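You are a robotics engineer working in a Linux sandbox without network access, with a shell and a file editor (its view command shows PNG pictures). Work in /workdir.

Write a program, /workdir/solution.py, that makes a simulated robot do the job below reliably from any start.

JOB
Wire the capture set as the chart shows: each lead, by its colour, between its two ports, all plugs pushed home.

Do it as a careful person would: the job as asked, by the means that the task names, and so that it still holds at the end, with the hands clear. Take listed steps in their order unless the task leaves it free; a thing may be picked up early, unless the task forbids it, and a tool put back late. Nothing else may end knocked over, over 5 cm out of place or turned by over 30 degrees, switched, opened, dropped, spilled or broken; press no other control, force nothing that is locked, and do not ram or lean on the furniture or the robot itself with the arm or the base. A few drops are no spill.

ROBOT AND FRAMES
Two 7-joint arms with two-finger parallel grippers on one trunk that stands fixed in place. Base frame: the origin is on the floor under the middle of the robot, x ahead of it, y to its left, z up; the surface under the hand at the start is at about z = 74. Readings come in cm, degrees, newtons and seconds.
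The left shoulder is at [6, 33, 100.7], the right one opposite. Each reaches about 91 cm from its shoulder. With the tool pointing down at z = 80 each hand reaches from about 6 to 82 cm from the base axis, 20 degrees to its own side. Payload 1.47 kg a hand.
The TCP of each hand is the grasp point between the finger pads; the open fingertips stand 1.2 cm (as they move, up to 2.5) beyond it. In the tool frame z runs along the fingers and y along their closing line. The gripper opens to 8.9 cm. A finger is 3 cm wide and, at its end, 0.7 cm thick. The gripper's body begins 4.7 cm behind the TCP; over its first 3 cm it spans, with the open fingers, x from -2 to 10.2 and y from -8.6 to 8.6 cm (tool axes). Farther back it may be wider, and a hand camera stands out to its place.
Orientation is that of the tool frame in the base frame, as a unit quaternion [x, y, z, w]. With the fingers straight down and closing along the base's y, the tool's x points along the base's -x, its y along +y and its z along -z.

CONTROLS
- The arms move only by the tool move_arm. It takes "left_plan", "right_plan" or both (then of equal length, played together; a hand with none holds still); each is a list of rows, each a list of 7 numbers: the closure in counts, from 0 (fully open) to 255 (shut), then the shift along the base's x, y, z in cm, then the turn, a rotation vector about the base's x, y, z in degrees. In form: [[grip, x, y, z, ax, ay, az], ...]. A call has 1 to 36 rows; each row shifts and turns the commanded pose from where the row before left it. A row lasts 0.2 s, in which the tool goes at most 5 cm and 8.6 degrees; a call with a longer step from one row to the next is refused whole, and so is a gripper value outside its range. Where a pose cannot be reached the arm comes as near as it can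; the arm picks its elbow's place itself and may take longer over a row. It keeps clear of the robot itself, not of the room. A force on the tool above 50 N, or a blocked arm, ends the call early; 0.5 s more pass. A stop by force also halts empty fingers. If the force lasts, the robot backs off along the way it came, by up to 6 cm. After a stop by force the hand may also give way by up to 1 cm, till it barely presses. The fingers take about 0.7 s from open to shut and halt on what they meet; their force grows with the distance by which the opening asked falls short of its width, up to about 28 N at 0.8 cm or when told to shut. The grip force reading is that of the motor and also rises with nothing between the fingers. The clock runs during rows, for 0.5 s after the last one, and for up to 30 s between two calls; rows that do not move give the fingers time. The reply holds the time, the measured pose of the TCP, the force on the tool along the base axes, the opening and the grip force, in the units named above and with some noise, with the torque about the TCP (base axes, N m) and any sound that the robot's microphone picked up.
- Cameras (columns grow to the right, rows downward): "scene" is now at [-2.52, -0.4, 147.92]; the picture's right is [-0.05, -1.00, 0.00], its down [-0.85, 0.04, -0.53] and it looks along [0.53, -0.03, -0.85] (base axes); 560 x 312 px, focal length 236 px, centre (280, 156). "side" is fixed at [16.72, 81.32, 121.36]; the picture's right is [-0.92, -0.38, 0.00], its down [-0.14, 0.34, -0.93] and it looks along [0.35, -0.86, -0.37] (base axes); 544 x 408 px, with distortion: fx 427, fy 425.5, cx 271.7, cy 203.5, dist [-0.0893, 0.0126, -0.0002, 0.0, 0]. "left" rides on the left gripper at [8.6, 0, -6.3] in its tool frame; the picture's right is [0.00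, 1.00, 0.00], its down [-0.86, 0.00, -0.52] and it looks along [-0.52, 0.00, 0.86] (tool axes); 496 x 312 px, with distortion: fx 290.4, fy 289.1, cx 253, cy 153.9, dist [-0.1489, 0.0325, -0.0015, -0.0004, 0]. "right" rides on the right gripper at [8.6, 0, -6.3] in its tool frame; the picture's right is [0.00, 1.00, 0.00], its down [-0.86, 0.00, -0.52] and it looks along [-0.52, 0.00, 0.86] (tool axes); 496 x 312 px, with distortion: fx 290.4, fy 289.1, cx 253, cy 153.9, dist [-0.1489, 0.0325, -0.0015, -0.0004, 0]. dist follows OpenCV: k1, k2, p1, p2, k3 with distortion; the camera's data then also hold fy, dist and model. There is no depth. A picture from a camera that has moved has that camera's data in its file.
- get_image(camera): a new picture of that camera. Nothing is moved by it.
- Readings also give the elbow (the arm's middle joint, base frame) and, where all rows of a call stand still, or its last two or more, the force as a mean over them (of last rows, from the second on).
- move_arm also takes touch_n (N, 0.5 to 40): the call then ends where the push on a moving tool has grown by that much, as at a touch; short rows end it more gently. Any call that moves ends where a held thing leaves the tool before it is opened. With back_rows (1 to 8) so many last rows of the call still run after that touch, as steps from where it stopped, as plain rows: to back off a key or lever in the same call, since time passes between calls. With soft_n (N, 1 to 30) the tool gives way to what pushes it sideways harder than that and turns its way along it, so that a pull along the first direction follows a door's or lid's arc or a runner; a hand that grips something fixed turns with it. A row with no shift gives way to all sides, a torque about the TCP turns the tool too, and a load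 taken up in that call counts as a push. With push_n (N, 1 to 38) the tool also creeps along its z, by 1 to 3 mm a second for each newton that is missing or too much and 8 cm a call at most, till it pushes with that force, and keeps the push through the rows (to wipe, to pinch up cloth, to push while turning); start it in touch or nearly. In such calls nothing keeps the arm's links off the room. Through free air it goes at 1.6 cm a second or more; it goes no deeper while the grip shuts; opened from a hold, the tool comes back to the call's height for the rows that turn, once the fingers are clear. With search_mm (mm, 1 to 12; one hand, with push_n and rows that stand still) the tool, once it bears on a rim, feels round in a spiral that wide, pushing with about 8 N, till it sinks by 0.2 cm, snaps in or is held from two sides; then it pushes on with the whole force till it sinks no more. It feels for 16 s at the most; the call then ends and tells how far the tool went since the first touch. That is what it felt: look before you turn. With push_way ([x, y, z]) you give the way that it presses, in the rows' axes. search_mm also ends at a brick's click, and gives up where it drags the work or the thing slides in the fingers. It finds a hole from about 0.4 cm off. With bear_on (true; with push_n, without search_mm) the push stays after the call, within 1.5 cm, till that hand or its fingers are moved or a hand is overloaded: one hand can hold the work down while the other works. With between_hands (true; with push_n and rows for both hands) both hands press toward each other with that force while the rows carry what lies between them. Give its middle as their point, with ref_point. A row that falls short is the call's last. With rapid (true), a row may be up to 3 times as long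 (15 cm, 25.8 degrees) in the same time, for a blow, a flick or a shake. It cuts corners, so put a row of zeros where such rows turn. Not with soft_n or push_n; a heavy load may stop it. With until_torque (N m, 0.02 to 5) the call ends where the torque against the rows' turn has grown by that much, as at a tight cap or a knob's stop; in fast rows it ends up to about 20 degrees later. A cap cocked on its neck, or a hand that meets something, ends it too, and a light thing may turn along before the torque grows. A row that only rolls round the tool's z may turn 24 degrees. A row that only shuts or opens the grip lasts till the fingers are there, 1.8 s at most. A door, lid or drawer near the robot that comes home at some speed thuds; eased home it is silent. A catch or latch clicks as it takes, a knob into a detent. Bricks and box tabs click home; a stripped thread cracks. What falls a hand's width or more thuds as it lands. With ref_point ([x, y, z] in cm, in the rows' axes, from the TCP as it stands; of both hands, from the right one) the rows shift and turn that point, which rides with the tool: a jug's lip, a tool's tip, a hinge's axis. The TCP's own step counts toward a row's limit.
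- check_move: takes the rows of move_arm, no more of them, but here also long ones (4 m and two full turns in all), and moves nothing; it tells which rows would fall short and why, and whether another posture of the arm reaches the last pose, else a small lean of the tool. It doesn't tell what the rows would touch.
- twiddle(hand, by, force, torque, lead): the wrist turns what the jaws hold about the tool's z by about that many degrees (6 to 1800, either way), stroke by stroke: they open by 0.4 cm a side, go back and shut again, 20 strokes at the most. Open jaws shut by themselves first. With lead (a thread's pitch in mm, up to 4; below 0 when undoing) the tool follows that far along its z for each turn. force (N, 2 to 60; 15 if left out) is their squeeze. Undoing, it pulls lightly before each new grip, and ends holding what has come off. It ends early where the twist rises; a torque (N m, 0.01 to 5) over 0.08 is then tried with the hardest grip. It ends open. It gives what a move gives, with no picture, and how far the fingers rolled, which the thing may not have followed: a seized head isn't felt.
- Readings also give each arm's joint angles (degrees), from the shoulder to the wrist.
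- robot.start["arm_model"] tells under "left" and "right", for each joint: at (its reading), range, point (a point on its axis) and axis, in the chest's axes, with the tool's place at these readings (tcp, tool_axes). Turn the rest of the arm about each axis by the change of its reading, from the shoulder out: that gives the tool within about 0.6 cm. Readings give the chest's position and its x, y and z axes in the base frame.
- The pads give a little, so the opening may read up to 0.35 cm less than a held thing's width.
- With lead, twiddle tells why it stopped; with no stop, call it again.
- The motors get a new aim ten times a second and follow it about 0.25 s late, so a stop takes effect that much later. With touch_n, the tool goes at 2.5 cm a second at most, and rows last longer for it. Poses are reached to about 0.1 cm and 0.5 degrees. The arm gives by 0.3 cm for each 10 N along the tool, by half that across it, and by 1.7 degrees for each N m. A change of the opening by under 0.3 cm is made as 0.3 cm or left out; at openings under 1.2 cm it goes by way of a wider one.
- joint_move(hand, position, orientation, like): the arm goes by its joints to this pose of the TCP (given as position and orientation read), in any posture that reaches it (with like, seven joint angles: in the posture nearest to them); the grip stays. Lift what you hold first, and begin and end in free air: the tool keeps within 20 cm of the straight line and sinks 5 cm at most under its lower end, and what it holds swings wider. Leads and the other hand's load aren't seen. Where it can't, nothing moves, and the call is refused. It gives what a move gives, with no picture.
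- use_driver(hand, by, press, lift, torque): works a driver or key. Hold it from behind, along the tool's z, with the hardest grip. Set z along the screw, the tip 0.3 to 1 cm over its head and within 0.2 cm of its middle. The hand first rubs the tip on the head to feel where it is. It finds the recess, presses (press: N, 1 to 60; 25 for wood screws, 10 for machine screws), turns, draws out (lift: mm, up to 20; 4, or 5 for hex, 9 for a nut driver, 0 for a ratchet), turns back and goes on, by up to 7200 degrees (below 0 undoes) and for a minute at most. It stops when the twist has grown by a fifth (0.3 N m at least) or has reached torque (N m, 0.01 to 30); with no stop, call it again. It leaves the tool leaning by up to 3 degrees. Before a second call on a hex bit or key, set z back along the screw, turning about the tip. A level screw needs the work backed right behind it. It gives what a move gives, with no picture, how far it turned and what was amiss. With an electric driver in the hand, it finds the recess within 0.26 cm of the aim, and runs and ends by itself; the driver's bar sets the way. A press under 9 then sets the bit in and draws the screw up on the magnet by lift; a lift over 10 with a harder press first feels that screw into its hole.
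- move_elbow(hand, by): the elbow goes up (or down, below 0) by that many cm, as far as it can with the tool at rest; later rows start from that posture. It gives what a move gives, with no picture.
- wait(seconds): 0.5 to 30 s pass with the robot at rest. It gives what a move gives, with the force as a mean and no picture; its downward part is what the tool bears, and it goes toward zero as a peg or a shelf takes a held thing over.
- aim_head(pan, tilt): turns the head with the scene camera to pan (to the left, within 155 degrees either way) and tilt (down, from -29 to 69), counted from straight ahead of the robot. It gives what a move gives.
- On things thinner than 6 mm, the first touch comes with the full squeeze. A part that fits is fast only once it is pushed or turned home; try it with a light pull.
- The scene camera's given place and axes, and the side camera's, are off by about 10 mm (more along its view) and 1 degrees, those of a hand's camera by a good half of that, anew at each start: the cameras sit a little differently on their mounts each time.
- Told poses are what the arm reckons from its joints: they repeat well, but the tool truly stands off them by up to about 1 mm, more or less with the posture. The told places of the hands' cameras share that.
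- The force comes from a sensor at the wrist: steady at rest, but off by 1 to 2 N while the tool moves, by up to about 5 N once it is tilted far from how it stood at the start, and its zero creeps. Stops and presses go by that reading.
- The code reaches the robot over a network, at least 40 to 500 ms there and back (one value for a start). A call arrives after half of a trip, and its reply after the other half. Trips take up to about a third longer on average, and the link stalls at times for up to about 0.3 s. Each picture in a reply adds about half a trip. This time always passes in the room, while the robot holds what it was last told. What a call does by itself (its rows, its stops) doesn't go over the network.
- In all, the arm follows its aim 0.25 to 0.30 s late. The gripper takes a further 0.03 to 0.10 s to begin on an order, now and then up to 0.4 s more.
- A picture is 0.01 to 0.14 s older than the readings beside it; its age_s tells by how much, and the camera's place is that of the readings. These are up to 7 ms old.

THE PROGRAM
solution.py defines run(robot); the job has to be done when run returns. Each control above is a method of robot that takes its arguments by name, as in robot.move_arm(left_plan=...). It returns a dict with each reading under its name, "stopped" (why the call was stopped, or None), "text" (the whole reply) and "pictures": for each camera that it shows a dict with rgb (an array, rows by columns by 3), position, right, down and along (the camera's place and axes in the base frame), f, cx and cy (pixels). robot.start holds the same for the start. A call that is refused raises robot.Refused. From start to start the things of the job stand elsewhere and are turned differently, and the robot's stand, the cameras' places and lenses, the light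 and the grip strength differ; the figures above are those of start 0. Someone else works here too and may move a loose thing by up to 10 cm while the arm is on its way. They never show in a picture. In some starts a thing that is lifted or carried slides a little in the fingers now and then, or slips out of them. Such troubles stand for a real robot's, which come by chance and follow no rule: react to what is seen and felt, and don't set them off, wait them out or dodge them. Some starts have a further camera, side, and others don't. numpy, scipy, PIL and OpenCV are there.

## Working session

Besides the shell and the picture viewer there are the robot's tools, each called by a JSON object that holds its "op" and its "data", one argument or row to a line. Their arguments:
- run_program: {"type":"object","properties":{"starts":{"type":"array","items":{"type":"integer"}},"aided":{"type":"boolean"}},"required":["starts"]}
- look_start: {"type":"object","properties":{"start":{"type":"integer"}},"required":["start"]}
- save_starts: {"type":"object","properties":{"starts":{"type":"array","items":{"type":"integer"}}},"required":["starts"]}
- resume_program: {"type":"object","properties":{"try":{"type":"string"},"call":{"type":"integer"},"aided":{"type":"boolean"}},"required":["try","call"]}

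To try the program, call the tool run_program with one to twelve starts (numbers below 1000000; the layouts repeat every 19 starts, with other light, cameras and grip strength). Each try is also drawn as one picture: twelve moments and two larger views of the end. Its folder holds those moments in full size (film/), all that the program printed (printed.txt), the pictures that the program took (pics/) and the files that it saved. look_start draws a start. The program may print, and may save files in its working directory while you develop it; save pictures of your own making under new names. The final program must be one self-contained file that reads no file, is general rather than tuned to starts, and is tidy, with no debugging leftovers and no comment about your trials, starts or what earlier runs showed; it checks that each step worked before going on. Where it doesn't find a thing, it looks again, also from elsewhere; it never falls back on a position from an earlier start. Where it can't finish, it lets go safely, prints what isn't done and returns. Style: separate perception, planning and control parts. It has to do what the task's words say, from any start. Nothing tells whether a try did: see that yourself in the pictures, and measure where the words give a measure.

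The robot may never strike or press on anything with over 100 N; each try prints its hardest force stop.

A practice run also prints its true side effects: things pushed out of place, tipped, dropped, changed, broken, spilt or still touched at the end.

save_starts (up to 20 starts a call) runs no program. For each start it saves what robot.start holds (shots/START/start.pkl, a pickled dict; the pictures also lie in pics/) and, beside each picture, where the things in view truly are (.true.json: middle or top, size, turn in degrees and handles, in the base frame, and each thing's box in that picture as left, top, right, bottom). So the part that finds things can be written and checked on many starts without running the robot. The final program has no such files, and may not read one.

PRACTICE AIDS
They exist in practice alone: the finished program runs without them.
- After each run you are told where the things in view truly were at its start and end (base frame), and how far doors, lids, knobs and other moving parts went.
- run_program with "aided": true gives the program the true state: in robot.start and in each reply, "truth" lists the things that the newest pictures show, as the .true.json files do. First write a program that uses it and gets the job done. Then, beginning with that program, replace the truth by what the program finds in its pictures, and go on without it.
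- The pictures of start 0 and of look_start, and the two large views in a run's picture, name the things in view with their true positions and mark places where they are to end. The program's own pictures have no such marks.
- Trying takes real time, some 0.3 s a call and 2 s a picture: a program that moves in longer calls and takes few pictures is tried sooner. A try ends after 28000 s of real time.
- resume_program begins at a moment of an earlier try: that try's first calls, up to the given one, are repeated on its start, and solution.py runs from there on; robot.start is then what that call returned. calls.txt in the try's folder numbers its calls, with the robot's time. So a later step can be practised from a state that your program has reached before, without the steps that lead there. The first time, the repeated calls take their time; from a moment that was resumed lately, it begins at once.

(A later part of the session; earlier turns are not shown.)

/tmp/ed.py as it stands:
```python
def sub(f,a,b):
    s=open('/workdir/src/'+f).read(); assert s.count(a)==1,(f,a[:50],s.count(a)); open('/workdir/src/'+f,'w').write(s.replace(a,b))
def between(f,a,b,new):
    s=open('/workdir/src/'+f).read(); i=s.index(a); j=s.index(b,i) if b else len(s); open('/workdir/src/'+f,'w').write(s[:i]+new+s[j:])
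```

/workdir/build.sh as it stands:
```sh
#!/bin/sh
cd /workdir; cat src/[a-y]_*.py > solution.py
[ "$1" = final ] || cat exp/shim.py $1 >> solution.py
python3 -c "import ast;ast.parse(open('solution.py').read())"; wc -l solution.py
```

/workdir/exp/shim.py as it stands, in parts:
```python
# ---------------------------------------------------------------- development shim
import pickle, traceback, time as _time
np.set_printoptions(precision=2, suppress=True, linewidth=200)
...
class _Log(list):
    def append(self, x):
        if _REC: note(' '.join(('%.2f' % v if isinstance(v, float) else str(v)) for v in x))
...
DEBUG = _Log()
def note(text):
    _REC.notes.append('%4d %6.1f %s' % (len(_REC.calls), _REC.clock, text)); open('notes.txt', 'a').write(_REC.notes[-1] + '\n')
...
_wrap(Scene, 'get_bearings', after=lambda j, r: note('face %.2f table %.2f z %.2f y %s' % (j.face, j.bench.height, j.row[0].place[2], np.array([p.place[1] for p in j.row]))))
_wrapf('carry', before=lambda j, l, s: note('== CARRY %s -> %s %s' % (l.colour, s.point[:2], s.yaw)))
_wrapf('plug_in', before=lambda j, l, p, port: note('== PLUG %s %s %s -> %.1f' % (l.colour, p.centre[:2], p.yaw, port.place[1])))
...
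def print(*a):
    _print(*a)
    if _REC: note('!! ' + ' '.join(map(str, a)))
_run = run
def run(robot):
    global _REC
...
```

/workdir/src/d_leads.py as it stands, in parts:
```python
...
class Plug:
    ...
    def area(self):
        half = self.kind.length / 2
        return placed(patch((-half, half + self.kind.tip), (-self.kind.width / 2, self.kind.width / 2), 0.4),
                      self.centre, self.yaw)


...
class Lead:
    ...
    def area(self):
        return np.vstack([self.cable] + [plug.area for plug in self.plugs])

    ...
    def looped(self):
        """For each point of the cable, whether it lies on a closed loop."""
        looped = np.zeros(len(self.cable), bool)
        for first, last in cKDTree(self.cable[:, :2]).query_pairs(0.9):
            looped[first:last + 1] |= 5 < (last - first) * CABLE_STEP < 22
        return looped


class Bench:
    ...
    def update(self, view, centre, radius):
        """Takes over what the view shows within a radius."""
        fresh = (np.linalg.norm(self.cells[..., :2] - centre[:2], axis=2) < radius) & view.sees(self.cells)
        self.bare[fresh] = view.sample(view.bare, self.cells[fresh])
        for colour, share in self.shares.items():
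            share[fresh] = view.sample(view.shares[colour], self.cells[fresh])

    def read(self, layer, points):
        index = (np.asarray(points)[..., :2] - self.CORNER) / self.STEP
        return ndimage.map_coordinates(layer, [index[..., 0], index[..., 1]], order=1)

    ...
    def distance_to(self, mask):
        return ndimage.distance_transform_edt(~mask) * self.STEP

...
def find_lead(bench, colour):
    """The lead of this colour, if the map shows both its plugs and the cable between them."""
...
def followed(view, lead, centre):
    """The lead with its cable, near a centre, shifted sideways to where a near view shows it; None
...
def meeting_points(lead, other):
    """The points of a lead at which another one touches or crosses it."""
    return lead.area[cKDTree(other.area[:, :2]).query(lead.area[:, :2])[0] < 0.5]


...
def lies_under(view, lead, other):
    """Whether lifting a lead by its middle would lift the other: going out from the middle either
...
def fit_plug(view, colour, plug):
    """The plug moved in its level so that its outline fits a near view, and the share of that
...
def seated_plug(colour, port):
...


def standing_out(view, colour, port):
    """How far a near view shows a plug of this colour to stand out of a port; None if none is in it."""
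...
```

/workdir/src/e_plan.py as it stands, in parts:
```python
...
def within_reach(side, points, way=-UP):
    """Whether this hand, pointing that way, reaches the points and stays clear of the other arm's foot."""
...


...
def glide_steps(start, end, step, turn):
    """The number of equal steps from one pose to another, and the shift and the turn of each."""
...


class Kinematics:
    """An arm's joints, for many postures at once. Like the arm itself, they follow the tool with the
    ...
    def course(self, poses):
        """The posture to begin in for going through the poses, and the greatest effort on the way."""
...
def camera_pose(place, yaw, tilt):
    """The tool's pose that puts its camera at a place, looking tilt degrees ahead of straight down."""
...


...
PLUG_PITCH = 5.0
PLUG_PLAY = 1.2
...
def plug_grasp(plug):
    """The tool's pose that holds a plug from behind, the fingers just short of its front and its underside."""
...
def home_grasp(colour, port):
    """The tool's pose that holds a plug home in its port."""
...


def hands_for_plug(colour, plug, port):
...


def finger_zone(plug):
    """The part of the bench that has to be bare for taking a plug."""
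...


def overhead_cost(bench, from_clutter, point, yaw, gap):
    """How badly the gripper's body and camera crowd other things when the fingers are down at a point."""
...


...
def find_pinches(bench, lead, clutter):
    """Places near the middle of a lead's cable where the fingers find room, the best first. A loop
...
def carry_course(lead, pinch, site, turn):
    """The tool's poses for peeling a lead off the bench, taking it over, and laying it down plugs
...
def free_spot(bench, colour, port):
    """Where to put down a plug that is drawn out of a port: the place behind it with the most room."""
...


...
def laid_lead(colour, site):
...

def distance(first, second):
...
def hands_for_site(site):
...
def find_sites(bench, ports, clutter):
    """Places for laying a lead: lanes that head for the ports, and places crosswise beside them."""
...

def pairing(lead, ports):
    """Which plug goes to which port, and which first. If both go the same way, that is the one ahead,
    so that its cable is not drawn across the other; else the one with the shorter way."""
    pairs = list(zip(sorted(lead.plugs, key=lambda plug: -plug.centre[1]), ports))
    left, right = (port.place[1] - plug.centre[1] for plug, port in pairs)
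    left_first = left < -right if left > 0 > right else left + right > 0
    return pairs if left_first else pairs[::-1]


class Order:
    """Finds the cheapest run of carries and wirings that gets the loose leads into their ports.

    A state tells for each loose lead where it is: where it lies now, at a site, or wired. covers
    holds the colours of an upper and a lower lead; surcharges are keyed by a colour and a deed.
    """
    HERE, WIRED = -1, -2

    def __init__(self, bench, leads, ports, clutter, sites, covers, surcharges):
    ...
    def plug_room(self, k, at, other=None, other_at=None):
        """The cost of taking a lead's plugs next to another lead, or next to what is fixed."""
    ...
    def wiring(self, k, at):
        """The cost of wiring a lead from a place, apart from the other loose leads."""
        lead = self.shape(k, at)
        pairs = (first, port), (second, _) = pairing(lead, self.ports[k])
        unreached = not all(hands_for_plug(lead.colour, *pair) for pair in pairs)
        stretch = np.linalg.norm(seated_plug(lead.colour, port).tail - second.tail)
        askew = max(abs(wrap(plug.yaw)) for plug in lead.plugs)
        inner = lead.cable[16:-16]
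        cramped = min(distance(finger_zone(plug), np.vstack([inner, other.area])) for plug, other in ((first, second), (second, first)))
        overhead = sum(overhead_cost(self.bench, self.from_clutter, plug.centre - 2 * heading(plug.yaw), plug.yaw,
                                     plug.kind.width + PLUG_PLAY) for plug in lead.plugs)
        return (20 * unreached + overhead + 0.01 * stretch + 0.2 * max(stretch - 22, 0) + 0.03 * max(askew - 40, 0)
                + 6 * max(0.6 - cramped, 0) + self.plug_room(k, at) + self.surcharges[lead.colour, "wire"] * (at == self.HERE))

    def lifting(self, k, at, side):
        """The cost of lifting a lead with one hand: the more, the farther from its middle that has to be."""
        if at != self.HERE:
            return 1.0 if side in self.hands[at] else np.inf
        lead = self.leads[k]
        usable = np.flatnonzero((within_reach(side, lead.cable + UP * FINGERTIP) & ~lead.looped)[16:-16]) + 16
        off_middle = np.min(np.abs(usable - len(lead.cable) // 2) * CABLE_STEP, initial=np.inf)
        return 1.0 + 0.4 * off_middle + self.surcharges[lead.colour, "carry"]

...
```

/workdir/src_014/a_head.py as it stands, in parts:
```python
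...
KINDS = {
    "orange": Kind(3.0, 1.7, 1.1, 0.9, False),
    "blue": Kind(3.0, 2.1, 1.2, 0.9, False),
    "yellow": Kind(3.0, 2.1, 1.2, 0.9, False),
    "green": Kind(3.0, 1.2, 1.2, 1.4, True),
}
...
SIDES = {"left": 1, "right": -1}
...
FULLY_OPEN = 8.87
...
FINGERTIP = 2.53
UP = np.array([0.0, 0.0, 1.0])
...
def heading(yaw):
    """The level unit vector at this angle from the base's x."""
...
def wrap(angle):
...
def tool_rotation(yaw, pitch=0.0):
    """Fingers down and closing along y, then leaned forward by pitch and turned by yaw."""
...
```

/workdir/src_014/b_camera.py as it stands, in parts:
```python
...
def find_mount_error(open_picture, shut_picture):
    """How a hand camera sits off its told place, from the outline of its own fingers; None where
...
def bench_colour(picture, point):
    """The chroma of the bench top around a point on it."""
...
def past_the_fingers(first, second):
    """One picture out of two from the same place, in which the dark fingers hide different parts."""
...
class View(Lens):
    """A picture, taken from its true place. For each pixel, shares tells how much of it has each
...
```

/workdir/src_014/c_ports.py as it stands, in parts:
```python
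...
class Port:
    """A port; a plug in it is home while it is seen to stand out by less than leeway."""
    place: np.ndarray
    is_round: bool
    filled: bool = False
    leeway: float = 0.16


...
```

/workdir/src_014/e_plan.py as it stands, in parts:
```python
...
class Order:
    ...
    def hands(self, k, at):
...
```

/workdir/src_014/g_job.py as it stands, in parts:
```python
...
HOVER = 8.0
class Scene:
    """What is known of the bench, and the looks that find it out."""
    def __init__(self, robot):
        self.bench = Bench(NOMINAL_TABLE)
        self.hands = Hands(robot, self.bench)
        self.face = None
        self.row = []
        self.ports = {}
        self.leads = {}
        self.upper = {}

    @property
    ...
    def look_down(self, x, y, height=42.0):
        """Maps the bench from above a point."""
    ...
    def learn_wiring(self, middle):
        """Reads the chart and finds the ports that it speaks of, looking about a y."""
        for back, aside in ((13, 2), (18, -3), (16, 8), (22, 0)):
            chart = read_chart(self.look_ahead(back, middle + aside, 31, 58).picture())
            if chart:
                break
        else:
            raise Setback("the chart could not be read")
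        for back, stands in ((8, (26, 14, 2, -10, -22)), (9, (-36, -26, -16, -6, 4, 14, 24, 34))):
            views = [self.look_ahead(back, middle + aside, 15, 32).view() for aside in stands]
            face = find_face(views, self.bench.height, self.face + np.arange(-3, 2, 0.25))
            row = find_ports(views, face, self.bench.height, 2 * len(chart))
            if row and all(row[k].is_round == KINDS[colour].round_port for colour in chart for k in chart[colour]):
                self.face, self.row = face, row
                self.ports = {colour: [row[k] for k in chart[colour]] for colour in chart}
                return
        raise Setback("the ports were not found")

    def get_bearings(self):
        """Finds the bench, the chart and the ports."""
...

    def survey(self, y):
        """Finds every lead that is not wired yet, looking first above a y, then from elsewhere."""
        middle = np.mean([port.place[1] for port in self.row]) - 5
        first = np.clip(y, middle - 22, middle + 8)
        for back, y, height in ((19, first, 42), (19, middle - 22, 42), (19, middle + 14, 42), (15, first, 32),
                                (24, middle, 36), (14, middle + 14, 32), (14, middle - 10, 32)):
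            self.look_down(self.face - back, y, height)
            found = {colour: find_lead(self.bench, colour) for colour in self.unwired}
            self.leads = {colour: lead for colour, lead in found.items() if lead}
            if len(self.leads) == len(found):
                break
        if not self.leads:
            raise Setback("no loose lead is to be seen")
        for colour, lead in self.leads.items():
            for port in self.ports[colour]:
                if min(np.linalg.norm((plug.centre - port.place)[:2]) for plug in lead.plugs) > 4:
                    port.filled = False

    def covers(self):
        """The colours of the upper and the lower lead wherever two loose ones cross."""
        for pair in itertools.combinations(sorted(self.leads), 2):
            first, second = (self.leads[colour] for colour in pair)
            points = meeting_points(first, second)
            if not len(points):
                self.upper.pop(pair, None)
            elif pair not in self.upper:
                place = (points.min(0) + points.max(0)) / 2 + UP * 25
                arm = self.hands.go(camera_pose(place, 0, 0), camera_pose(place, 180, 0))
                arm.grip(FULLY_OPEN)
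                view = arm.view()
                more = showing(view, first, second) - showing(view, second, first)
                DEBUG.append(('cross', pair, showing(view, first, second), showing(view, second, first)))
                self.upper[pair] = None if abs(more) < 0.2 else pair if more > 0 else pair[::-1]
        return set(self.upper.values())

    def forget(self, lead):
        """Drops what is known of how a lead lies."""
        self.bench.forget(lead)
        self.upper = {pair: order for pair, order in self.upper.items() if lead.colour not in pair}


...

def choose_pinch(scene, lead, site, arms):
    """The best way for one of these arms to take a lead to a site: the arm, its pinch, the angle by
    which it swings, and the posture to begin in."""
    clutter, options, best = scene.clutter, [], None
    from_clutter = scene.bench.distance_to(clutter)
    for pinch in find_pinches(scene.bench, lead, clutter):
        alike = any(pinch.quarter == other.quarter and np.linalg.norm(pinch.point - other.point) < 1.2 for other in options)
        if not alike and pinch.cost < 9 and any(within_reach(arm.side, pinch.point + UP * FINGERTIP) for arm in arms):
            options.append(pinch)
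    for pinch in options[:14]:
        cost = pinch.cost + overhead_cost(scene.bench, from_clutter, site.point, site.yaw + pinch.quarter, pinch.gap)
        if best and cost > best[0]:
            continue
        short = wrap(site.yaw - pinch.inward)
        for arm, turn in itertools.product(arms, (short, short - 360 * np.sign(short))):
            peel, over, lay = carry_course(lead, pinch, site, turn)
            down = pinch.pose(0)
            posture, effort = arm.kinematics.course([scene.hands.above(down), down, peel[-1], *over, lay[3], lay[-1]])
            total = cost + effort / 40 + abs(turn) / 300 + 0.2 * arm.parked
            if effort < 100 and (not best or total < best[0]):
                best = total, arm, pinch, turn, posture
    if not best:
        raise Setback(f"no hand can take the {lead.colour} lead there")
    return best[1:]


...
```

```bash
cd /workdir && python3 - <<'E'
exec(open('/tmp/ed.py').read())
f='e_plan.py'
between(f,'def pairing','class Order','''def first_move(lead, ports):
    """The cost of wiring a lead in the best order, the plug to begin with, and its port. That plug should
    not drag the other one along nor draw its cable across it, and the lead should not end twisted."""
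    moves = []
    for (plug, other), (port, other_port) in itertools.product(map(list, itertools.permutations(lead.plugs)),
                                                               itertools.permutations(ports)):
        stretch = np.linalg.norm(seated_plug(lead.colour, port).tail - other.tail)
        side = plug.centre[1] - other.centre[1]
        across_it, twisted = (side * (port.place[1] - y) < 0 for y in (other.centre[1], other_port.place[1]))
        reached = hands_for_plug(lead.colour, plug, port) and hands_for_plug(lead.colour, other, other_port)
        cost = 0.01 * stretch + 0.2 * max(stretch - 22, 0) + 3 * across_it + 2.5 * twisted + 20 * (not reached)
        moves.append((cost, plug, port))
    return min(moves, key=lambda move: move[0])


'''.replace("itertools.product(map(list, itertools.permutations(lead.plugs)),\n                                                               itertools.permutations(ports)):","itertools.product(*map(itertools.permutations, (lead.plugs, ports))):"))
between(f,'        pairs = (first, port), (second, _) = pairing','    def lifting','''        askew = max(abs(wrap(plug.yaw)) for plug in lead.plugs)
        cramped = min(distance(finger_zone(plug), np.vstack([lead.cable[16:-16], other.area]))
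                      for plug, other in itertools.permutations(lead.plugs))
        overhead = sum(overhead_cost(self.bench, self.from_clutter, plug.centre - 2 * heading(plug.yaw), plug.yaw,
                                     plug.kind.width + PLUG_PLAY) for plug in lead.plugs)
        return (first_move(lead, self.ports[k])[0] + overhead + 0.03 * max(askew - 40, 0) + 6 * max(0.6 - cramped, 0)
                + self.plug_room(k, at) + self.surcharges[lead.colour, "wire"] * (at == self.HERE))

''')
sub(f,'''        return 1.0 + 0.4 * off_middle + self.surcharges''','''        return 1.0 + 0.4 * off_middle + 4 * lead.looped.any() + self.surcharges''')
sub(f,'''"""The cost of lifting a lead with one hand: the more, the farther from its middle that has to be."""''','''"""The cost of lifting a lead with one hand: more off its middle, and more if it curls."""''')
sub('c_ports.py','''    """A port; a plug in it is home while it is seen to stand out by less than leeway."""
    place: np.ndarray
    is_round: bool
    filled: bool = False
    leeway: float = 0.16
''','''    """A port. The plug in it, if any, is home while it is seen to stand out by less than leeway."""
    place: np.ndarray
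    is_round: bool
    filled: bool = False
    snapped: bool = False
    leeway: float = -np.inf

    def set_filled(self, filled, snapped=False):
        self.filled, self.snapped, self.leeway = filled, snapped, -np.inf
''')
E
cat > src/f_arm.py <<'E'
# ======================================================================================
# Control: the arms
# ======================================================================================

MOST_PUSH = 22.0
GIVE_PER_NEWTON = 0.07


class Setback(Exception):
    """A step did not work; the job may go on after a fresh look."""


class Misfit(Setback):
    """A plug would not go home."""


class Arm:
    """One arm with its gripper and its camera."""

    def __init__(self, robot, side):
        self.robot, self.side, self.reading = robot, side, robot.start
        self.kinematics = Kinematics(side, robot.start)
        self.closure = 0.0
        self.parked = self.heard_snap = False
        self.idle_force = np.zeros(3)
        self.mount_error = self.bench_chroma = None

    @property
    def position(self):
        return np.array(self.reading[f"{self.side}_position"])

    @property
    def rotation(self):
        return Rotation.from_quat(self.reading[f"{self.side}_orientation"])

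    @property
    def pose(self):
        return self.position, self.rotation

    @property
    def gap(self):
        return self.reading[f"{self.side}_finger_gap"]

    @property
    def force(self):
        force = self.reading.get(f"{self.side}_mean force", self.reading[f"{self.side}_contact_force"])
        return force - self.idle_force

    def row(self, shift=(0, 0, 0), swing=(0, 0, 0)):
        return [self.closure, *map(float, shift), *map(float, swing)]

    def still(self, count):
        return [self.row()] * count

    def rows(self, poses, step):
        """Rows that lead through the poses in straight lines."""
        rows = []
        for start, end in itertools.pairwise([self.pose, *poses]):
            count, shift, swing = glide_steps(start, end, step, 8)
            rows += [self.row(shift, swing)] * count
        return rows

    def play(self, rows, **options):
        """Plays rows; returns why they were stopped, if they were."""
        self.parked = False
        for first in range(0, len(rows), 36):
            self.reading = self.robot.move_arm(**{f"{self.side}_plan": rows[first:first + 36]}, **options)
            self.heard_snap |= "snap" in str(self.reading.get("heard"))
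            if self.reading["stopped"]:
                return self.reading["stopped"]
        return None

    def glide(self, *poses, step=3.0, rest=0, within=0.8):
        """Goes through poses in free air, and has to end within that distance of the last."""
        stopped = self.play(self.rows(poses, step) + self.still(rest))
        if not stopped and np.linalg.norm(self.position - poses[-1][0]) > within / 3:
            stopped = self.play(self.rows(poses[-1:], step) + self.still(rest))
        if stopped or np.linalg.norm(self.position - poses[-1][0]) > within:
            raise Setback(f"the {self.side} hand did not get where it was sent: {stopped or 'out of reach'}")

    def shift(self, by, step=3.0):
        """Goes by that much in free air, or as far as it can."""
        stopped = self.play(self.rows([(self.position + by, self.rotation)], step))
        if stopped:
            raise Setback(f"the {self.side} hand was stopped: {stopped}")

    def feel_to(self, pose, step=0.3, force=3.0):
        """Goes slowly to a pose; tells whether it touched something on the way."""
        return bool(self.play(self.rows([pose], step), touch_n=force))

    def grip(self, gap):
        closure = float(np.interp(gap, [0, 1.56, 2.63, 3.67, 5.38, FULLY_OPEN], [255, 210, 180, 150, 100, 0]))
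        if closure != self.closure:
            self.closure = closure
            self.play(self.still(2))

    @contextlib.contextmanager
    def holding(self):
        """While this lasts, a setback puts what is still held back where it was taken."""
        origin, rotation = self.pose
        try:
            yield
        except Setback:
            self.play(self.still(4))
            if self.gap > 0.1:
                height = max(self.position[2], origin[2] + 6)
                up, over = np.r_[self.position[:2], height], np.r_[origin[:2], height]
                self.play(self.rows([(up, self.rotation), (over, rotation)], 2))
                self.feel_to((origin, rotation), step=0.5)
            raise

    def prepare_push(self):
        """Takes the force at rest as zero and begins to listen for a snap."""
        self.play(self.still(3))
        self.idle_force = self.idle_force + self.force
        self.heard_snap = False

    def push(self, farthest, rim=-np.inf):
        """Pushes the held plug along x in small steps, giving way to the sides, until it snaps, bears the
        most force, is at the farthest x, or is held up before the rim's x. Then it eases off. Returns
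        the x that it got to."""
        for _ in range(16):
            ahead, sideways = 0.08 * (MOST_PUSH + 2 + self.force[0]), 0.05 * self.force[1:]
            stopped = self.play([self.row([np.clip(ahead, 0.1, 0.35), *sideways])] + self.still(2))
            x, push = self.position[0], -self.force[0]
            DEBUG.append(('   step', self.position - [farthest - 0.6, 0, 0], self.force.round(), self.heard_snap))
            if stopped or self.heard_snap or x > farthest or push > (MOST_PUSH if x > rim else MOST_PUSH / 2):
                break
        self.play([self.row([-GIVE_PER_NEWTON * max(push, 0), 0, 0])] + self.still(2))
        return x

    def feel_for_hole(self):
        self.play(self.still(3), push_n=9, push_way=[1, 0, 0], search_mm=5)
        DEBUG.append(('search', self.position, self.force, self.reading.get(f'the {self.side} tool went since the first touch'), (self.reading['stopped'] or '')[28:90]))

    def is_near(self, pose, posture):
        turns = np.abs(self.reading[f"{self.side}_joint angles"] - posture)
        return not self.parked and np.linalg.norm(self.position - pose[0]) < 8 and turns.max() < 25

    def travel(self, pose, posture=None):
        """Goes by the joints to a pose high above the bench; tells whether there was a way."""
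        like = self.kinematics.course([pose])[0] if posture is None else posture
        try:
            self.reading = self.robot.joint_move(hand=self.side, position=pose[0].tolist(),
                                                 orientation=pose[1].as_quat().tolist(), like=like.tolist())
        except self.robot.Refused:
            return False
        self.parked = False
        if self.reading["stopped"]:
            raise Setback(f"the {self.side} arm was stopped: {self.reading['stopped']}")
        return True

    def picture(self):
        return self.robot.get_image(camera=self.side)["pictures"][self.side]

    def pictures_open_and_shut(self):
        pictures = {}
        for gap in (0, FULLY_OPEN) if self.closure > 127 else (FULLY_OPEN, 0):
            self.grip(gap)
            pictures[gap] = self.picture()
        return pictures[FULLY_OPEN], pictures[0]

    def view(self, picture=None):
        return View(picture or self.picture(), self.mount_error, self.bench_chroma)


class Hands:
    """The two arms: one works at a time, while the other waits high up at its own side."""

    def __init__(self, robot, bench):
        self.arms = [Arm(robot, side) for side in SIDES]
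        self.bench = bench

    def above(self, pose):
        """The pose, raised to where the hand passes over everything on the bench."""
        return np.array([*pose[0][:2], max(pose[0][2], self.bench.height + 19)]), pose[1]

    def travel(self, arm, pose, posture=None):
        """Takes an arm to a high pose, if need be by way of a place over the middle of the bench."""
        rise = self.above(arm.pose)[0] - arm.position
        if rise[2] > 1:
            arm.shift(rise)
        if not arm.travel(pose, posture):
            between = np.array([40, 12 * SIDES[arm.side], self.bench.height + 36]), tool_rotation(45 * SIDES[arm.side])
            if not (arm.travel(between) and arm.travel(pose, posture)):
                raise Setback(f"the {arm.side} arm found no way")

    def park(self, arm):
        if not arm.parked:
            self.travel(arm, (np.array([27.0, 42 * SIDES[arm.side], 136]), tool_rotation(70 * SIDES[arm.side])))
            arm.parked = True

    def ways(self, courses):
        """The ways to go through one of these courses of poses, the easiest first: each an arm, the
        course's number and the posture to begin in."""
        found = []
        for arm, (number, poses) in itertools.product(self.arms, enumerate(courses)):
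            posture, effort = arm.kinematics.course([self.above(poses[0]), *poses])
            if effort < 100:
                found.append((effort + 15 * arm.parked, arm, number, posture))
        return [way[1:] for way in sorted(found, key=lambda way: way[0])]

    def bring(self, arm, pose, posture):
        """Brings an arm to a pose from above, with the other one out of its way."""
        for other in self.arms:
            if other is not arm:
                self.park(other)
        if arm.mount_error is None:
            self.calibrate(arm)
        if not arm.is_near(pose, posture):
            self.travel(arm, self.above(pose), posture)
        if np.linalg.norm(arm.position - pose[0]) > 0.3 or (pose[1] * arm.rotation.inv()).magnitude() > 0.03:
            arm.glide(pose, rest=1)

    def go(self, *poses):
        """Brings the arm that does it most easily to one of these poses, and returns that arm."""
        for arm, number, posture in self.ways([[pose] for pose in poses]):
            with contextlib.suppress(Setback):
                self.bring(arm, poses[number], posture)
                return arm
        raise Setback("no arm gets to that place")

    def calibrate(self, arm):
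        """Learns how an arm's camera sits and what colour the bench has in it, with the fingers seen
        against the bench."""
        for x, y in ((36, 0), (33, 8), (39, -8), (31, -14)):
            pose = np.array([x, y, self.bench.height + 34]), tool_rotation(0, -40)
            self.travel(arm, pose)
            pictures = arm.pictures_open_and_shut()
            arm.mount_error = find_mount_error(*pictures)
            if arm.mount_error is not None:
                arm.bench_chroma = bench_colour(past_the_fingers(*pictures), pose[0] - UP * 34)
                return
        raise Setback(f"the {arm.side} camera does not show its fingers clearly")

    def let_go(self):
        """Whatever went wrong: opens the fingers if they hold something, and gets clear."""
        for arm in self.arms:
            if not arm.parked:
                arm.play(arm.still(1))
                if arm.closure == 255:
                    arm.grip(arm.gap + 1.0)
                arm.play(arm.rows([self.above(arm.pose)], 2))


E
python3 - <<'E'
exec(open('/tmp/ed.py').read())
f='g_job.py'
sub(f,'((13, 2), (18, -3), (16, 8), (22, 0))','((13, 2), (10, 0), (14, 8), (12, -5), (18, 2))')
between(f,'    def survey(self, y):','    def forget(self, lead):','''    def survey(self, y):
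        """Finds every lead that is not wired yet, looking first above a y, then from elsewhere."""
        middle = np.mean([port.place[1] for port in self.row]) - 5
        first = np.clip(y, middle - 22, middle + 8)
        for back, y, height in ((19, first, 42), (19, middle - 22, 42), (19, middle + 14, 42), (15, first, 32),
                                (27, first, 40), (24, middle, 36), (14, middle + 14, 32), (14, middle - 10, 32)):
            with contextlib.suppress(Setback):
                self.look_down(self.face - back, y, height)
            found = {colour: find_lead(self.bench, colour) for colour in self.unwired}
            self.leads = {colour: lead for colour, lead in found.items() if lead}
            if len(self.leads) == len(found):
                break
        for colour, lead in self.leads.items():
            for port in self.ports[colour]:
                if min(np.linalg.norm((plug.centre - port.place)[:2]) for plug in lead.plugs) > 4:
                    port.set_filled(False)

    def look_at_crossing(self, first, second):
        """The colours of the upper and the lower of two leads that meet; both ways round if they are woven."""
        points = meeting_points(first, second)
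        place = (points.min(0) + points.max(0)) / 2 + UP * 25
        arm = self.hands.go(camera_pose(place, 0, 0), camera_pose(place, 180, 0))
        arm.grip(FULLY_OPEN)
        view = arm.view()
        return {(upper.colour, lower.colour) for upper, lower in ((first, second), (second, first))
                if lies_under(view, lower, upper)}

    def covers(self):
        """The colours of the upper and the lower lead wherever two loose ones cross."""
        for pair in itertools.combinations(sorted(self.leads), 2):
            first, second = (self.leads[colour] for colour in pair)
            if not len(meeting_points(first, second)):
                self.crossings.pop(pair, None)
            elif pair not in self.crossings:
                with contextlib.suppress(Setback):
                    self.crossings[pair] = self.look_at_crossing(first, second)
                    DEBUG.append(('cross', pair, self.crossings[pair]))
        return set().union(*self.crossings.values())

''')
sub(f,'        self.upper = {}\n','        self.crossings = {}\n')
sub(f,'self.upper = {pair: order for pair, order in self.upper.items() if lead.colour not in pair}','self.crossings = {pair: order for pair, order in self.crossings.items() if lead.colour not in pair}')
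between(f,'def choose_pinch',None,'''def choose_pinch(scene, lead, site, arms, turn_over):
    """The best way for one of these arms to take a lead to a site: the arm, its pinch, the angle by
    which it swings, and the posture to begin in."""
    clutter, options, best = scene.clutter, [], None
    from_clutter = scene.bench.distance_to(clutter)
    for pinch in find_pinches(scene.bench, lead, clutter):
        alike = any(abs(wrap(pinch.yaw - other.yaw)) < 90 and np.linalg.norm(pinch.point - other.point) < 1.2
                    for other in options)
        if not alike and pinch.cost < 10 and any(within_reach(arm.side, pinch.point + UP * FINGERTIP) for arm in arms):
            options.append(pinch)
    short = wrap(site.yaw - lead.inward + 180 * turn_over)
    for pinch in options[:24]:
        cost = pinch.cost + overhead_cost(scene.bench, from_clutter, site.point, pinch.yaw + short, pinch.gap)
        if best and cost > best[0]:
            continue
        for arm, turn in itertools.product(arms, (short, short - np.copysign(360, short))):
            peel, over, lay = carry_course(lead, pinch, site, turn)
            down = pinch.pose(0)
            posture, effort = arm.kinematics.course([scene.hands.above(down), down, peel[-1], *over, lay[3], lay[-1]])
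            total = cost + effort / 40 + abs(turn) / 300 + 0.2 * arm.parked
            if effort < 100 and (not best or total < best[0]):
                best = total, arm, pinch, turn, posture
    if not best:
        raise Setback(f"no hand can take the {lead.colour} lead there")
    return best[1:]


def take_cable(arm, pinch):
    """Feels down to the bench on both sides of a cable and shuts the fingers on it."""
    arm.grip(pinch.gap)
    arm.glide(pinch.pose(2.5), step=2)
    arm.feel_to(pinch.pose(-0.5))
    DEBUG.append(('down', arm.position - pinch.pose(0)[0]))
    arm.shift(UP * 0.08)
    arm.grip(0)
    DEBUG.append(('gap', arm.gap))
    if not 0.1 < arm.gap < 0.5:
        raise Setback("the fingers did not get the cable alone")


def carry(scene, lead, site, turn_over):
    """Takes a lead by the middle of its cable and lays it down straight at a site, the same side up
    unless it is to be turned over."""
    arms = [arm for arm in scene.hands.arms if arm.side in hands_for_site(site)]
    arm, pinch, turn, posture = choose_pinch(scene, lead, site, arms, turn_over)
    for _ in range(3):
        scene.hands.bring(arm, pinch.pose(HOVER), posture)
        view, seen_from = arm.view(), pinch
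        scene.bench.update(view, pinch.point, 5.5)
        lead = followed(view, lead, pinch.point)
        if not lead:
            raise Setback("the lead is not where it was seen")
        scene.leads[lead.colour] = lead
        arm, pinch, turn, posture = choose_pinch(scene, lead, site, [arm], turn_over)
        if np.linalg.norm(pinch.point - seen_from.point) < 2.5 and abs(wrap(pinch.yaw - seen_from.yaw)) < 50:
            break
    else:
        raise Setback("there is no steady place to take the cable")
    peel, over, lay = carry_course(lead, pinch, site, turn)
    DEBUG.append(('pinch', arm.side, pinch.point, pinch.yaw, pinch.gap, pinch.off_middle, pinch.cost, turn))
    scene.hands.bring(arm, pinch.pose(HOVER), posture)
    take_cable(arm, pinch)
    scene.forget(lead)
    with arm.holding():
        arm.glide(*peel, step=2, within=4)
        arm.glide(*over, step=2, rest=4, within=4)
    arm.glide(*lay, step=1.5, within=2)
    arm.grip(2.2)
    arm.shift(UP * 3, step=1.5)


# ======================================================================================
# Control: plugging in
# ======================================================================================

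OVERTRAVEL = 0.6


def raised(pose, height, back=0.0):
    return pose[0] + [-back, 0, height], pose[1]


def take_plug(arm, plug, pose):
    """Comes down on a plug and shuts the fingers on it."""
    arm.glide(raised(pose, 2), step=2)
    if arm.feel_to(pose, step=0.5, force=4) and arm.position[2] > pose[0][2] + 0.2:
        raise Setback("the fingers met something beside the plug")
    arm.grip(0)
    DEBUG.append(('gap', arm.gap))
    if abs(arm.gap - plug.kind.width) > 0.22:
        raise Setback("the fingers did not get the plug squarely")


def release_plug(arm, plug, home):
    """Lets go of a plug in its port and goes to where the camera sees it well."""
    arm.grip(plug.kind.width + 0.8)
    arm.glide(raised((arm.position, home[1]), 3, back=0.5), raised(home, HOVER, back=1), step=1.5, rest=1)


def hover_over_port(scene, colour, port):
    arm = scene.hands.go(raised(home_grasp(colour, port), HOVER, back=1))
    arm.grip(KINDS[colour].width + 0.8)
    return arm


def unplug(scene, colour, port):
    """Draws a plug out of its port and puts it down on the bench."""
    plug, home = seated_plug(colour, port), home_grasp(colour, port)
    spot = plug_grasp(free_spot(scene.bench, colour, port))
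    arm = hover_over_port(scene, colour, port)
    out = standing_out(arm.view(), colour, port)
    if out is not None:
        take_plug(arm, plug, raised(home, 0, back=out))
        arm.glide(raised(home, 0, back=3), step=0.5)
        arm.glide(raised(home, 2, back=5), raised(spot, 3), step=2)
        arm.feel_to(spot, step=0.5)
        arm.grip(plug.kind.width + 0.8)
        arm.shift(UP * 3, step=1.5)
    port.set_filled(False)


def see_home(scene, arm, colour, port, pushed):
    """Looks at a port from above and pushes its plug on until it is home; tells whether it had to.
    Right after a push, a plug is home if it has snapped in and is seen close to the port's face."""
    plug, home = seated_plug(colour, port), home_grasp(colour, port)
    for pushes in range(4):
        out = standing_out(arm.view(), colour, port)
        if out is None:
            port.set_filled(False)
            raise Setback(f"the {colour} plug is not in its port")
        if (pushed or pushes) and (port.snapped and out < 0.35 or pushes > 1 and out < 0.2):
            port.leeway = max(out + 0.1, 0.2)
        if out < port.leeway:
            return pushes > 0
        if pushes < 3:
            take_plug(arm, plug, raised(home, 0, back=out))
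            arm.prepare_push()
            arm.push(home[0][0] + OVERTRAVEL)
            port.snapped |= arm.heard_snap
            release_plug(arm, plug, home)
    unplug(scene, colour, port)
    raise Misfit(f"the {colour} plug does not go home")


def insert(arm, kind, home):
    """Pushes the plug that is held before a port into it, feeling round for the hole if it meets the
    rim; tells whether it went in."""
    home_x = home[0][0]
    rim_x = home_x - kind.tip
    arm.prepare_push()
    x = arm.push(home_x + OVERTRAVEL, rim_x + 0.1)
    if not arm.heard_snap and x < rim_x + 0.35:
        arm.feel_for_hole()
        x = arm.push(home_x + OVERTRAVEL)
    return arm.heard_snap or x > home_x - 0.3


def plug_in(scene, lead, plug, port):
    """Takes a loose plug to its port and pushes it home."""
    pose, home = plug_grasp(plug), home_grasp(lead.colour, port)
    between = [(pose[0] + (home[0] - pose[0]) * share + UP * 6, tool_rotation(wrap(plug.yaw) * (1 - share), PLUG_PITCH))
               for share in (0.33, 0.67)]
    ways = scene.hands.ways([[pose, *between, home]])
    if not ways:
        raise Setback(f"no hand reaches both the {lead.colour} plug and its port")
    arm, _, posture = ways[0]
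    scene.hands.bring(arm, raised(pose, HOVER), posture)
    arm.grip(plug.kind.width + PLUG_PLAY)
    fitted, amiss = fit_plug(arm.view(), lead.colour, plug)
    DEBUG.append(('fit', arm.side, fitted.centre, fitted.yaw, amiss, fitted.centre - plug.centre))
    if amiss > 0.3:
        raise Setback(f"the {lead.colour} plug is not where it was seen")
    take_plug(arm, fitted, plug_grasp(fitted))
    scene.forget(lead)
    before = plug.kind.tip + 0.4
    with arm.holding():
        arm.glide(raised(arm.pose, 1, back=0.7), raised(arm.pose, 7, back=1), raised(home, 5, back=before + 2.5), step=2)
        arm.glide(raised(home, 0, back=before + 1), step=1.5)
        arm.feel_to(raised(home, 0, back=before), step=0.5, force=6)
        DEBUG.append(('home', home[0]))
        if not insert(arm, plug.kind, home):
            arm.shift([-3, 0, 0], step=0.5)
            raise Misfit(f"the {lead.colour} plug does not go into its port")
    port.set_filled(True, arm.heard_snap)
    release_plug(arm, plug, home)
    see_home(scene, arm, lead.colour, port, pushed=True)


def inspect(scene):
    """Looks at every port; tells whether all plugs were found home without another push."""
    colours = {port: colour for colour, ports in scene.ports.items() for port in ports}
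    return not any([see_home(scene, hover_over_port(scene, colours[port], port), colours[port], port, pushed=False)
                    for port in scene.row])


# ======================================================================================
# Control: the job
# ======================================================================================

MOST_STEPS = 70
MOST_SETBACKS_IN_A_ROW = 12


class Job:
    """Looks, plans one step, does it, and looks again, until every plug is home."""

    def __init__(self, robot):
        self.scene = Scene(robot)
        self.troubles = (Setback, robot.Refused)
        self.carries, self.misfits, self.failures = (collections.Counter() for _ in range(3))
        self.deed, self.changed_y = (None, "look"), 0.0
        self.done = False

    def upside_down(self, colour):
        """Whether a lead seems to lie the wrong way up for its keyed ports."""
        return self.misfits[colour] >= 2 and not KINDS[colour].round_port

    def surcharges(self):
        """What makes deeds dearer: that they have failed, or that a lead has been carried often."""
        dearer = collections.Counter({deed: 0.8 * count for deed, count in self.failures.items()})
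        dearer.update({(colour, "carry"): 0.8 * (count - 1) for colour, count in self.carries.items()})
        dearer.update({(colour, "wire"): 20 for colour in KINDS if self.upside_down(colour)})
        return dearer

    def wire(self, lead, plug, port):
        self.deed, self.changed_y = (lead.colour, "wire"), lead.middle[1]
        plug_in(self.scene, lead, plug, port)
        del self.misfits[lead.colour]

    def carry(self, lead, site):
        self.deed, self.changed_y = (lead.colour, "carry"), lead.middle[1]
        carry(self.scene, lead, site, self.upside_down(lead.colour))
        self.changed_y = laid_lead(lead.colour, site).area[:, 1].mean()
        self.carries[lead.colour] += 1
        del self.failures[lead.colour, "wire"], self.misfits[lead.colour]

    def finish(self, colour, filled, empty):
        """Wires the second plug of a lead; where that can't be done, takes the first one out again."""
        lead = self.scene.leads.get(colour)
        if lead and self.failures[colour, "wire"] < 3:
            self.wire(lead, max(lead.plugs, key=lambda plug: np.linalg.norm(plug.centre - filled.place)), empty)
        else:
            self.deed, self.changed_y = (colour, "unplug"), filled.place[1]
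            unplug(self.scene, colour, filled)
            del self.misfits[colour]

    def work_on_leads(self):
        """Finishes a lead that is half wired, or else does the first step of the cheapest order."""
        scene = self.scene
        scene.survey(self.changed_y)
        for colour in scene.unwired:
            empty, other = sorted(scene.ports[colour], key=lambda port: port.filled)
            if other.filled:
                self.finish(colour, other, empty)
                return
        if not scene.leads:
            raise Setback("no loose lead is to be seen")
        clutter = scene.clutter
        lead, site = Order(scene.bench, list(scene.leads.values()), scene.ports, clutter,
                           find_sites(scene.bench, scene.row, clutter), scene.covers(), self.surcharges()).best()[0]
        if site:
            self.carry(lead, site)
        else:
            self.wire(lead, *first_move(lead, scene.ports[lead.colour])[1:])

    def step(self):
        self.deed = None, "look"
        if not self.scene.ports:
            self.scene.get_bearings()
            self.changed_y = np.mean([port.place[1] for port in self.scene.row])
        elif self.scene.unwired:
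            self.work_on_leads()
        else:
            self.done = inspect(self.scene)
        del self.failures[self.deed]

    def work(self):
        setbacks = 0
        for _ in range(MOST_STEPS):
            try:
                self.step()
                setbacks = 0
            except self.troubles as trouble:
                print(f"Setback: {trouble}.")
                setbacks += 1
                self.failures[self.deed] += 1
                self.misfits[self.deed[0]] += isinstance(trouble, Misfit)
                self.scene.crossings.clear()
                self.scene.hands.let_go()
            if self.done or setbacks >= MOST_SETBACKS_IN_A_ROW:
                return

    def leave(self):
        """Takes both hands clear and tells how the job stands."""
        self.scene.hands.let_go()
        for arm in self.scene.hands.arms:
            with contextlib.suppress(*self.troubles):
                self.scene.hands.park(arm)
        unwired = self.scene.unwired if self.scene.ports else list(KINDS)
        if self.done:
            print("Done: all plugs were seen home in their ports.")
        elif unwired:
            print(f"Not done: these leads are not wired: {', '.join(unwired)}.")
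        else:
            print("Not done: not every plug was seen to be home.")


def run(robot):
    job = Job(robot)
    try:
        job.work()
    finally:
        job.leave()
''')
E
sed -i "s/_wrapf('carry', before=lambda j, l, s: note('== CARRY %s -> %s %s' % (l.colour, s.point\[:2\], s.yaw)))/_wrapf('carry', before=lambda j, l, s, o: note('== CARRY %s -> %s %s %s' % (l.colour, s.point[:2], s.yaw, 'OVER' * o)))\n_wrapf('unplug', before=lambda j, c, p: note('== UNPLUG %s %.1f' % (c, p.place[1])))/" exp/shim.py; grep -n "CARRY\|UNPLUG" exp/shim.py; ./build.sh; python3 /tmp/p.py 4 11 14 8
```

```text
49:_wrapf('carry', before=lambda j, l, s, o: note('== CARRY %s -> %s %s %s' % (l.colour, s.point[:2], s.yaw, 'OVER' * o)))
50:_wrapf('unplug', before=lambda j, c, p: note('== UNPLUG %s %.1f' % (c, p.place[1])))
1848 solution.py
4 18 3.1 (15.75, 2533) b-22/-90(1.0) g-12/0(1.0) o8/0(1.0) yW(6.8) oW(2.0) b8/0(1.0) bW(1.2) g-2/0(1.0) gW(0.8)
11 25 3.0 (10.79, 1239) y-22/-90(1.0) b20/0(1.2) gW(5.1) bW(0.1) o14/0(1.0) oW(0.4) y4/0(1.0) yW(1.0)
     green 11.25 1.4 5.5
14 23 2.3 (12.4, 758) o-18/-90(1.7) y6/0(1.0) b-48/90(1.3) yW(0.1) gW(5.2) o20/0(1.0) oW(0.1) b18/0(1.0) bW(0.9)
     orange 9.5 1.4 3.5
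     blue 7.0 1.4 2.6
     green 10.25 1.4 12.1
8 21 4.1 (12.63, 2841) b-38/90(1.0) o-10/0(1.7) y2/0(2.2) g24/0(1.0) y8/0(1.0) yW(0.1) g8/0(1.0) o22/0(1.0) oW(1.1) gW(0.6) b18/0(1.0) bW(0.9)
```

```bash
cd /workdir && python3 - <<'E'
exec(open('/tmp/ed.py').read())
f='g_job.py'
sub(f,'        self.troubles = (Setback, robot.Refused)\n','')
sub(f,'except self.troubles as trouble:','except Exception as trouble:  # a refused call or a senseless picture is a setback like any other')
sub(f,'''        self.scene.hands.let_go()
        for arm in self.scene.hands.arms:
            with contextlib.suppress(*self.troubles):''','''        for arm in self.scene.hands.arms:
            with contextlib.suppress(Setback):''')
sub(f,'''    try:
        job.work()
    finally:
        job.leave()
''','''    job.work()
    job.leave()
''')
s=open('exp/shim.py').read()
s=s.replace("""    if _REC: note('!! ' + ' '.join(map(str, a)))
""","""    if _REC: note('!! ' + ' '.join(map(str, a)))
    if _REC and _sys.exception() and not isinstance(_sys.exception(), Setback): note(traceback.format_exc()); raise _sys.exception()
""").replace("import pickle, traceback,","import sys as _sys, pickle, traceback,")
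open('exp/shim.py','w').write(s)
E
./build.sh
```

```text
1845 solution.py
```

{"op": "run_program", "data": {
  "starts": [1,14,8],
  "aided": true
}}

```text
start 1: the program ran to its end; ended at 785 s after 510 calls; force stops 0; side effects: none; picture: runs/020_start1/film.png
truly, at the start (base frame, cm): orange lead middle [34.4, -4.0, 74.3]; orange plug middle [44.0, 2.4, 74.5], turned -69.0 degrees; orange plug middle [45.7, -2.1, 74.5], turned -69.0 degrees; blue lead middle [34.0, -16.3, 74.3]; blue plug middle [43.0, -9.0, 74.6], turned -63.0 degrees; blue plug middle [45.2, -13.3, 74.6], turned -63.0 degrees; yellow lead middle [35.5, 29.7, 74.3]; yellow plug middle [46.8, 27.3, 74.6], turned -114.0 degrees; yellow plug middle [44.8, 22.9, 74.6], turned -114.0 degrees; green lead middle [35.5, 7.8, 74.3]; green plug middle [46.0, 13.0, 74.6], turned -75.0 degrees; green plug middle [47.2, 8.4, 74.6], turned -75.0 degrees; red scrap tray middle [45.0, -24.5, 75.0], turned -90.0 degrees; lens brush middle [37.0, 34.0, 78.4], turned -90.0 degrees; worn stick module middle [56.0, -25.0, 76.0], turned -90.0 degrees; small spray bottle middle [44.0, 34.5, 79.3], turned -90.0 degrees
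truly, at the end (base frame, cm): orange lead middle [43.0, 23.0, 75.6]; orange plug middle [53.9, 28.4, 77.2], turned -90.0 degrees; orange plug middle [53.9, 17.5, 77.2], turned -90.0 degrees; blue lead middle [42.9, 18.5, 75.8]; blue plug middle [53.9, 23.6, 77.3], turned -90.0 degrees; blue plug middle [53.9, 13.3, 77.2], turned -90.0 degrees; yellow lead middle [43.1, 2.7, 75.4]; yellow plug middle [53.9, 9.1, 77.1], turned -90.0 degrees; yellow plug middle [53.9, -4.3, 77.1], turned -90.0 degrees; green lead middle [43.8, -4.8, 75.8]; green plug middle [54.2, 4.9, 77.2], turned -90.0 degrees; green plug middle [54.2, -14.5, 77.2], turned -90.0 degrees
Done: all plugs were seen home in their ports.
end 784.9 510

start 14: the program ran to its end; ended at 1461 s after 692 calls; force stops 0; side effects: none; picture: runs/020_start14/film.png
truly, at the start (base frame, cm): orange lead middle [31.2, -7.7, 74.4]; orange plug middle [42.7, -3.6, 74.5], turned -84.0 degrees; orange plug middle [41.9, -8.7, 74.6], turned -76.0 degrees; blue lead middle [32.3, -11.0, 74.3]; blue plug middle [43.4, -14.3, 74.6], turned -117.0 degrees; blue plug middle [40.9, -18.7, 74.6], turned -122.0 degrees; yellow lead middle [30.7, 13.2, 74.3]; yellow plug middle [39.3, 20.9, 74.6], turned -60.0 degrees; yellow plug middle [41.7, 16.7, 74.6], turned -60.0 degrees; green lead middle [37.5, 11.7, 75.0]; green plug middle [47.8, 16.0, 74.6], turned -114.0 degrees; green plug middle [45.8, 11.7, 74.6], turned -114.0 degrees; lens brush middle [32.0, 29.0, 78.4], turned -90.0 degrees; small spray bottle middle [39.0, 29.5, 79.3], turned -90.0 degrees; red scrap tray middle [40.0, -29.5, 75.0], turned -90.0 degrees; worn stick module middle [51.0, -30.0, 76.0], turned -90.0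 degrees
truly, at the end (base frame, cm): orange lead middle [38.0, 17.1, 75.7]; orange plug middle [48.9, 23.4, 77.2], turned -89.0 degrees; orange plug middle [48.9, 12.5, 77.2], turned -90.0 degrees; blue lead middle [29.6, -29.1, 74.3]; blue plug middle [33.4, -40.3, 74.6], turned 175.0 degrees; blue plug middle [24.7, -40.3, 74.6], turned 179.0 degrees; yellow lead middle [38.1, -2.7, 75.4]; yellow plug middle [48.9, 4.1, 77.1], turned -89.0 degrees; yellow plug middle [48.9, -9.3, 77.2], turned -91.0 degrees; green lead middle [23.1, 5.8, 75.1]; green plug middle [28.7, -0.7, 74.8], turned -76.0 degrees; green plug middle [32.6, 8.6, 74.6], turned -138.0 degrees
Setback: no hand can take the green lead there.
Setback: the green plug does not go into its port.
Setback: the green plug does not go into its port.
Setback: the green plug does not go into its port.
Setback: the fingers met something beside the plug.
Setback: the fingers did not get the plug squarely.
Setback: the green plug does not go into its port.
Setback: the green plug does not go into its port.
Setback: the green plug does not go into its port.
Not done: these leads are not wired: blue, green.
end 1460.7 692

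start 8: the program ran to its end; ended at 1213 s after 647 calls; force stops 0; side effects: none; picture: runs/020_start8/film.png
truly, at the start (base frame, cm): orange lead middle [35.4, -1.8, 74.4]; orange plug middle [46.1, -6.1, 74.5], turned -124.0 degrees; orange plug middle [43.4, -10.1, 74.5], turned -125.0 degrees; blue lead middle [26.1, -12.9, 74.3]; blue plug middle [37.5, -14.8, 74.6], turned -111.0 degrees; blue plug middle [35.7, -19.2, 74.6], turned -111.0 degrees; yellow lead middle [32.2, 13.0, 74.5]; yellow plug middle [43.2, 17.3, 74.6], turned -79.0 degrees; yellow plug middle [43.5, 12.5, 74.6], turned -79.0 degrees; green lead middle [28.7, 6.3, 74.4]; green plug middle [40.2, 5.3, 74.6], turned -109.0 degrees; green plug middle [39.4, 0.5, 74.6], turned -103.0 degrees; small spray bottle middle [39.0, 24.5, 79.3], turned -90.0 degrees; lens brush middle [32.0, 24.0, 78.4], turned -90.0 degrees; caddy middle [54.5, 37.2, 75.4], turned -90.0 degrees; red scrap tray middle [40.0, -34.5, 75.0], turned -90.0 degrees
truly, at the end (base frame, cm): orange lead middle [38.0, 12.7, 75.7]; orange plug middle [48.9, 18.4, 77.2], turned -90.0 degrees; orange plug middle [48.9, 7.5, 77.2], turned -90.0 degrees; blue lead middle [28.4, 7.4, 74.5]; blue plug middle [39.8, 12.3, 74.6], turned -84.0 degrees; blue plug middle [39.4, 3.1, 74.6], turned -88.0 degrees; yellow lead middle [38.2, -7.7, 76.0]; yellow plug middle [49.0, -14.3, 77.2], turned 90.0 degrees; yellow plug middle [48.9, -0.9, 77.2], turned 90.0 degrees; green lead middle [38.8, -14.7, 75.6]; green plug middle [49.1, -5.1, 77.2], turned -90.0 degrees; green plug middle [49.2, -24.5, 77.2], turned -90.0 degrees
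Setback: the fingers met something beside the plug.
Setback: the fingers met something beside the plug.
Setback: the fingers met something beside the plug.
Not done: these leads are not wired: blue.
end 1213.3 647
```

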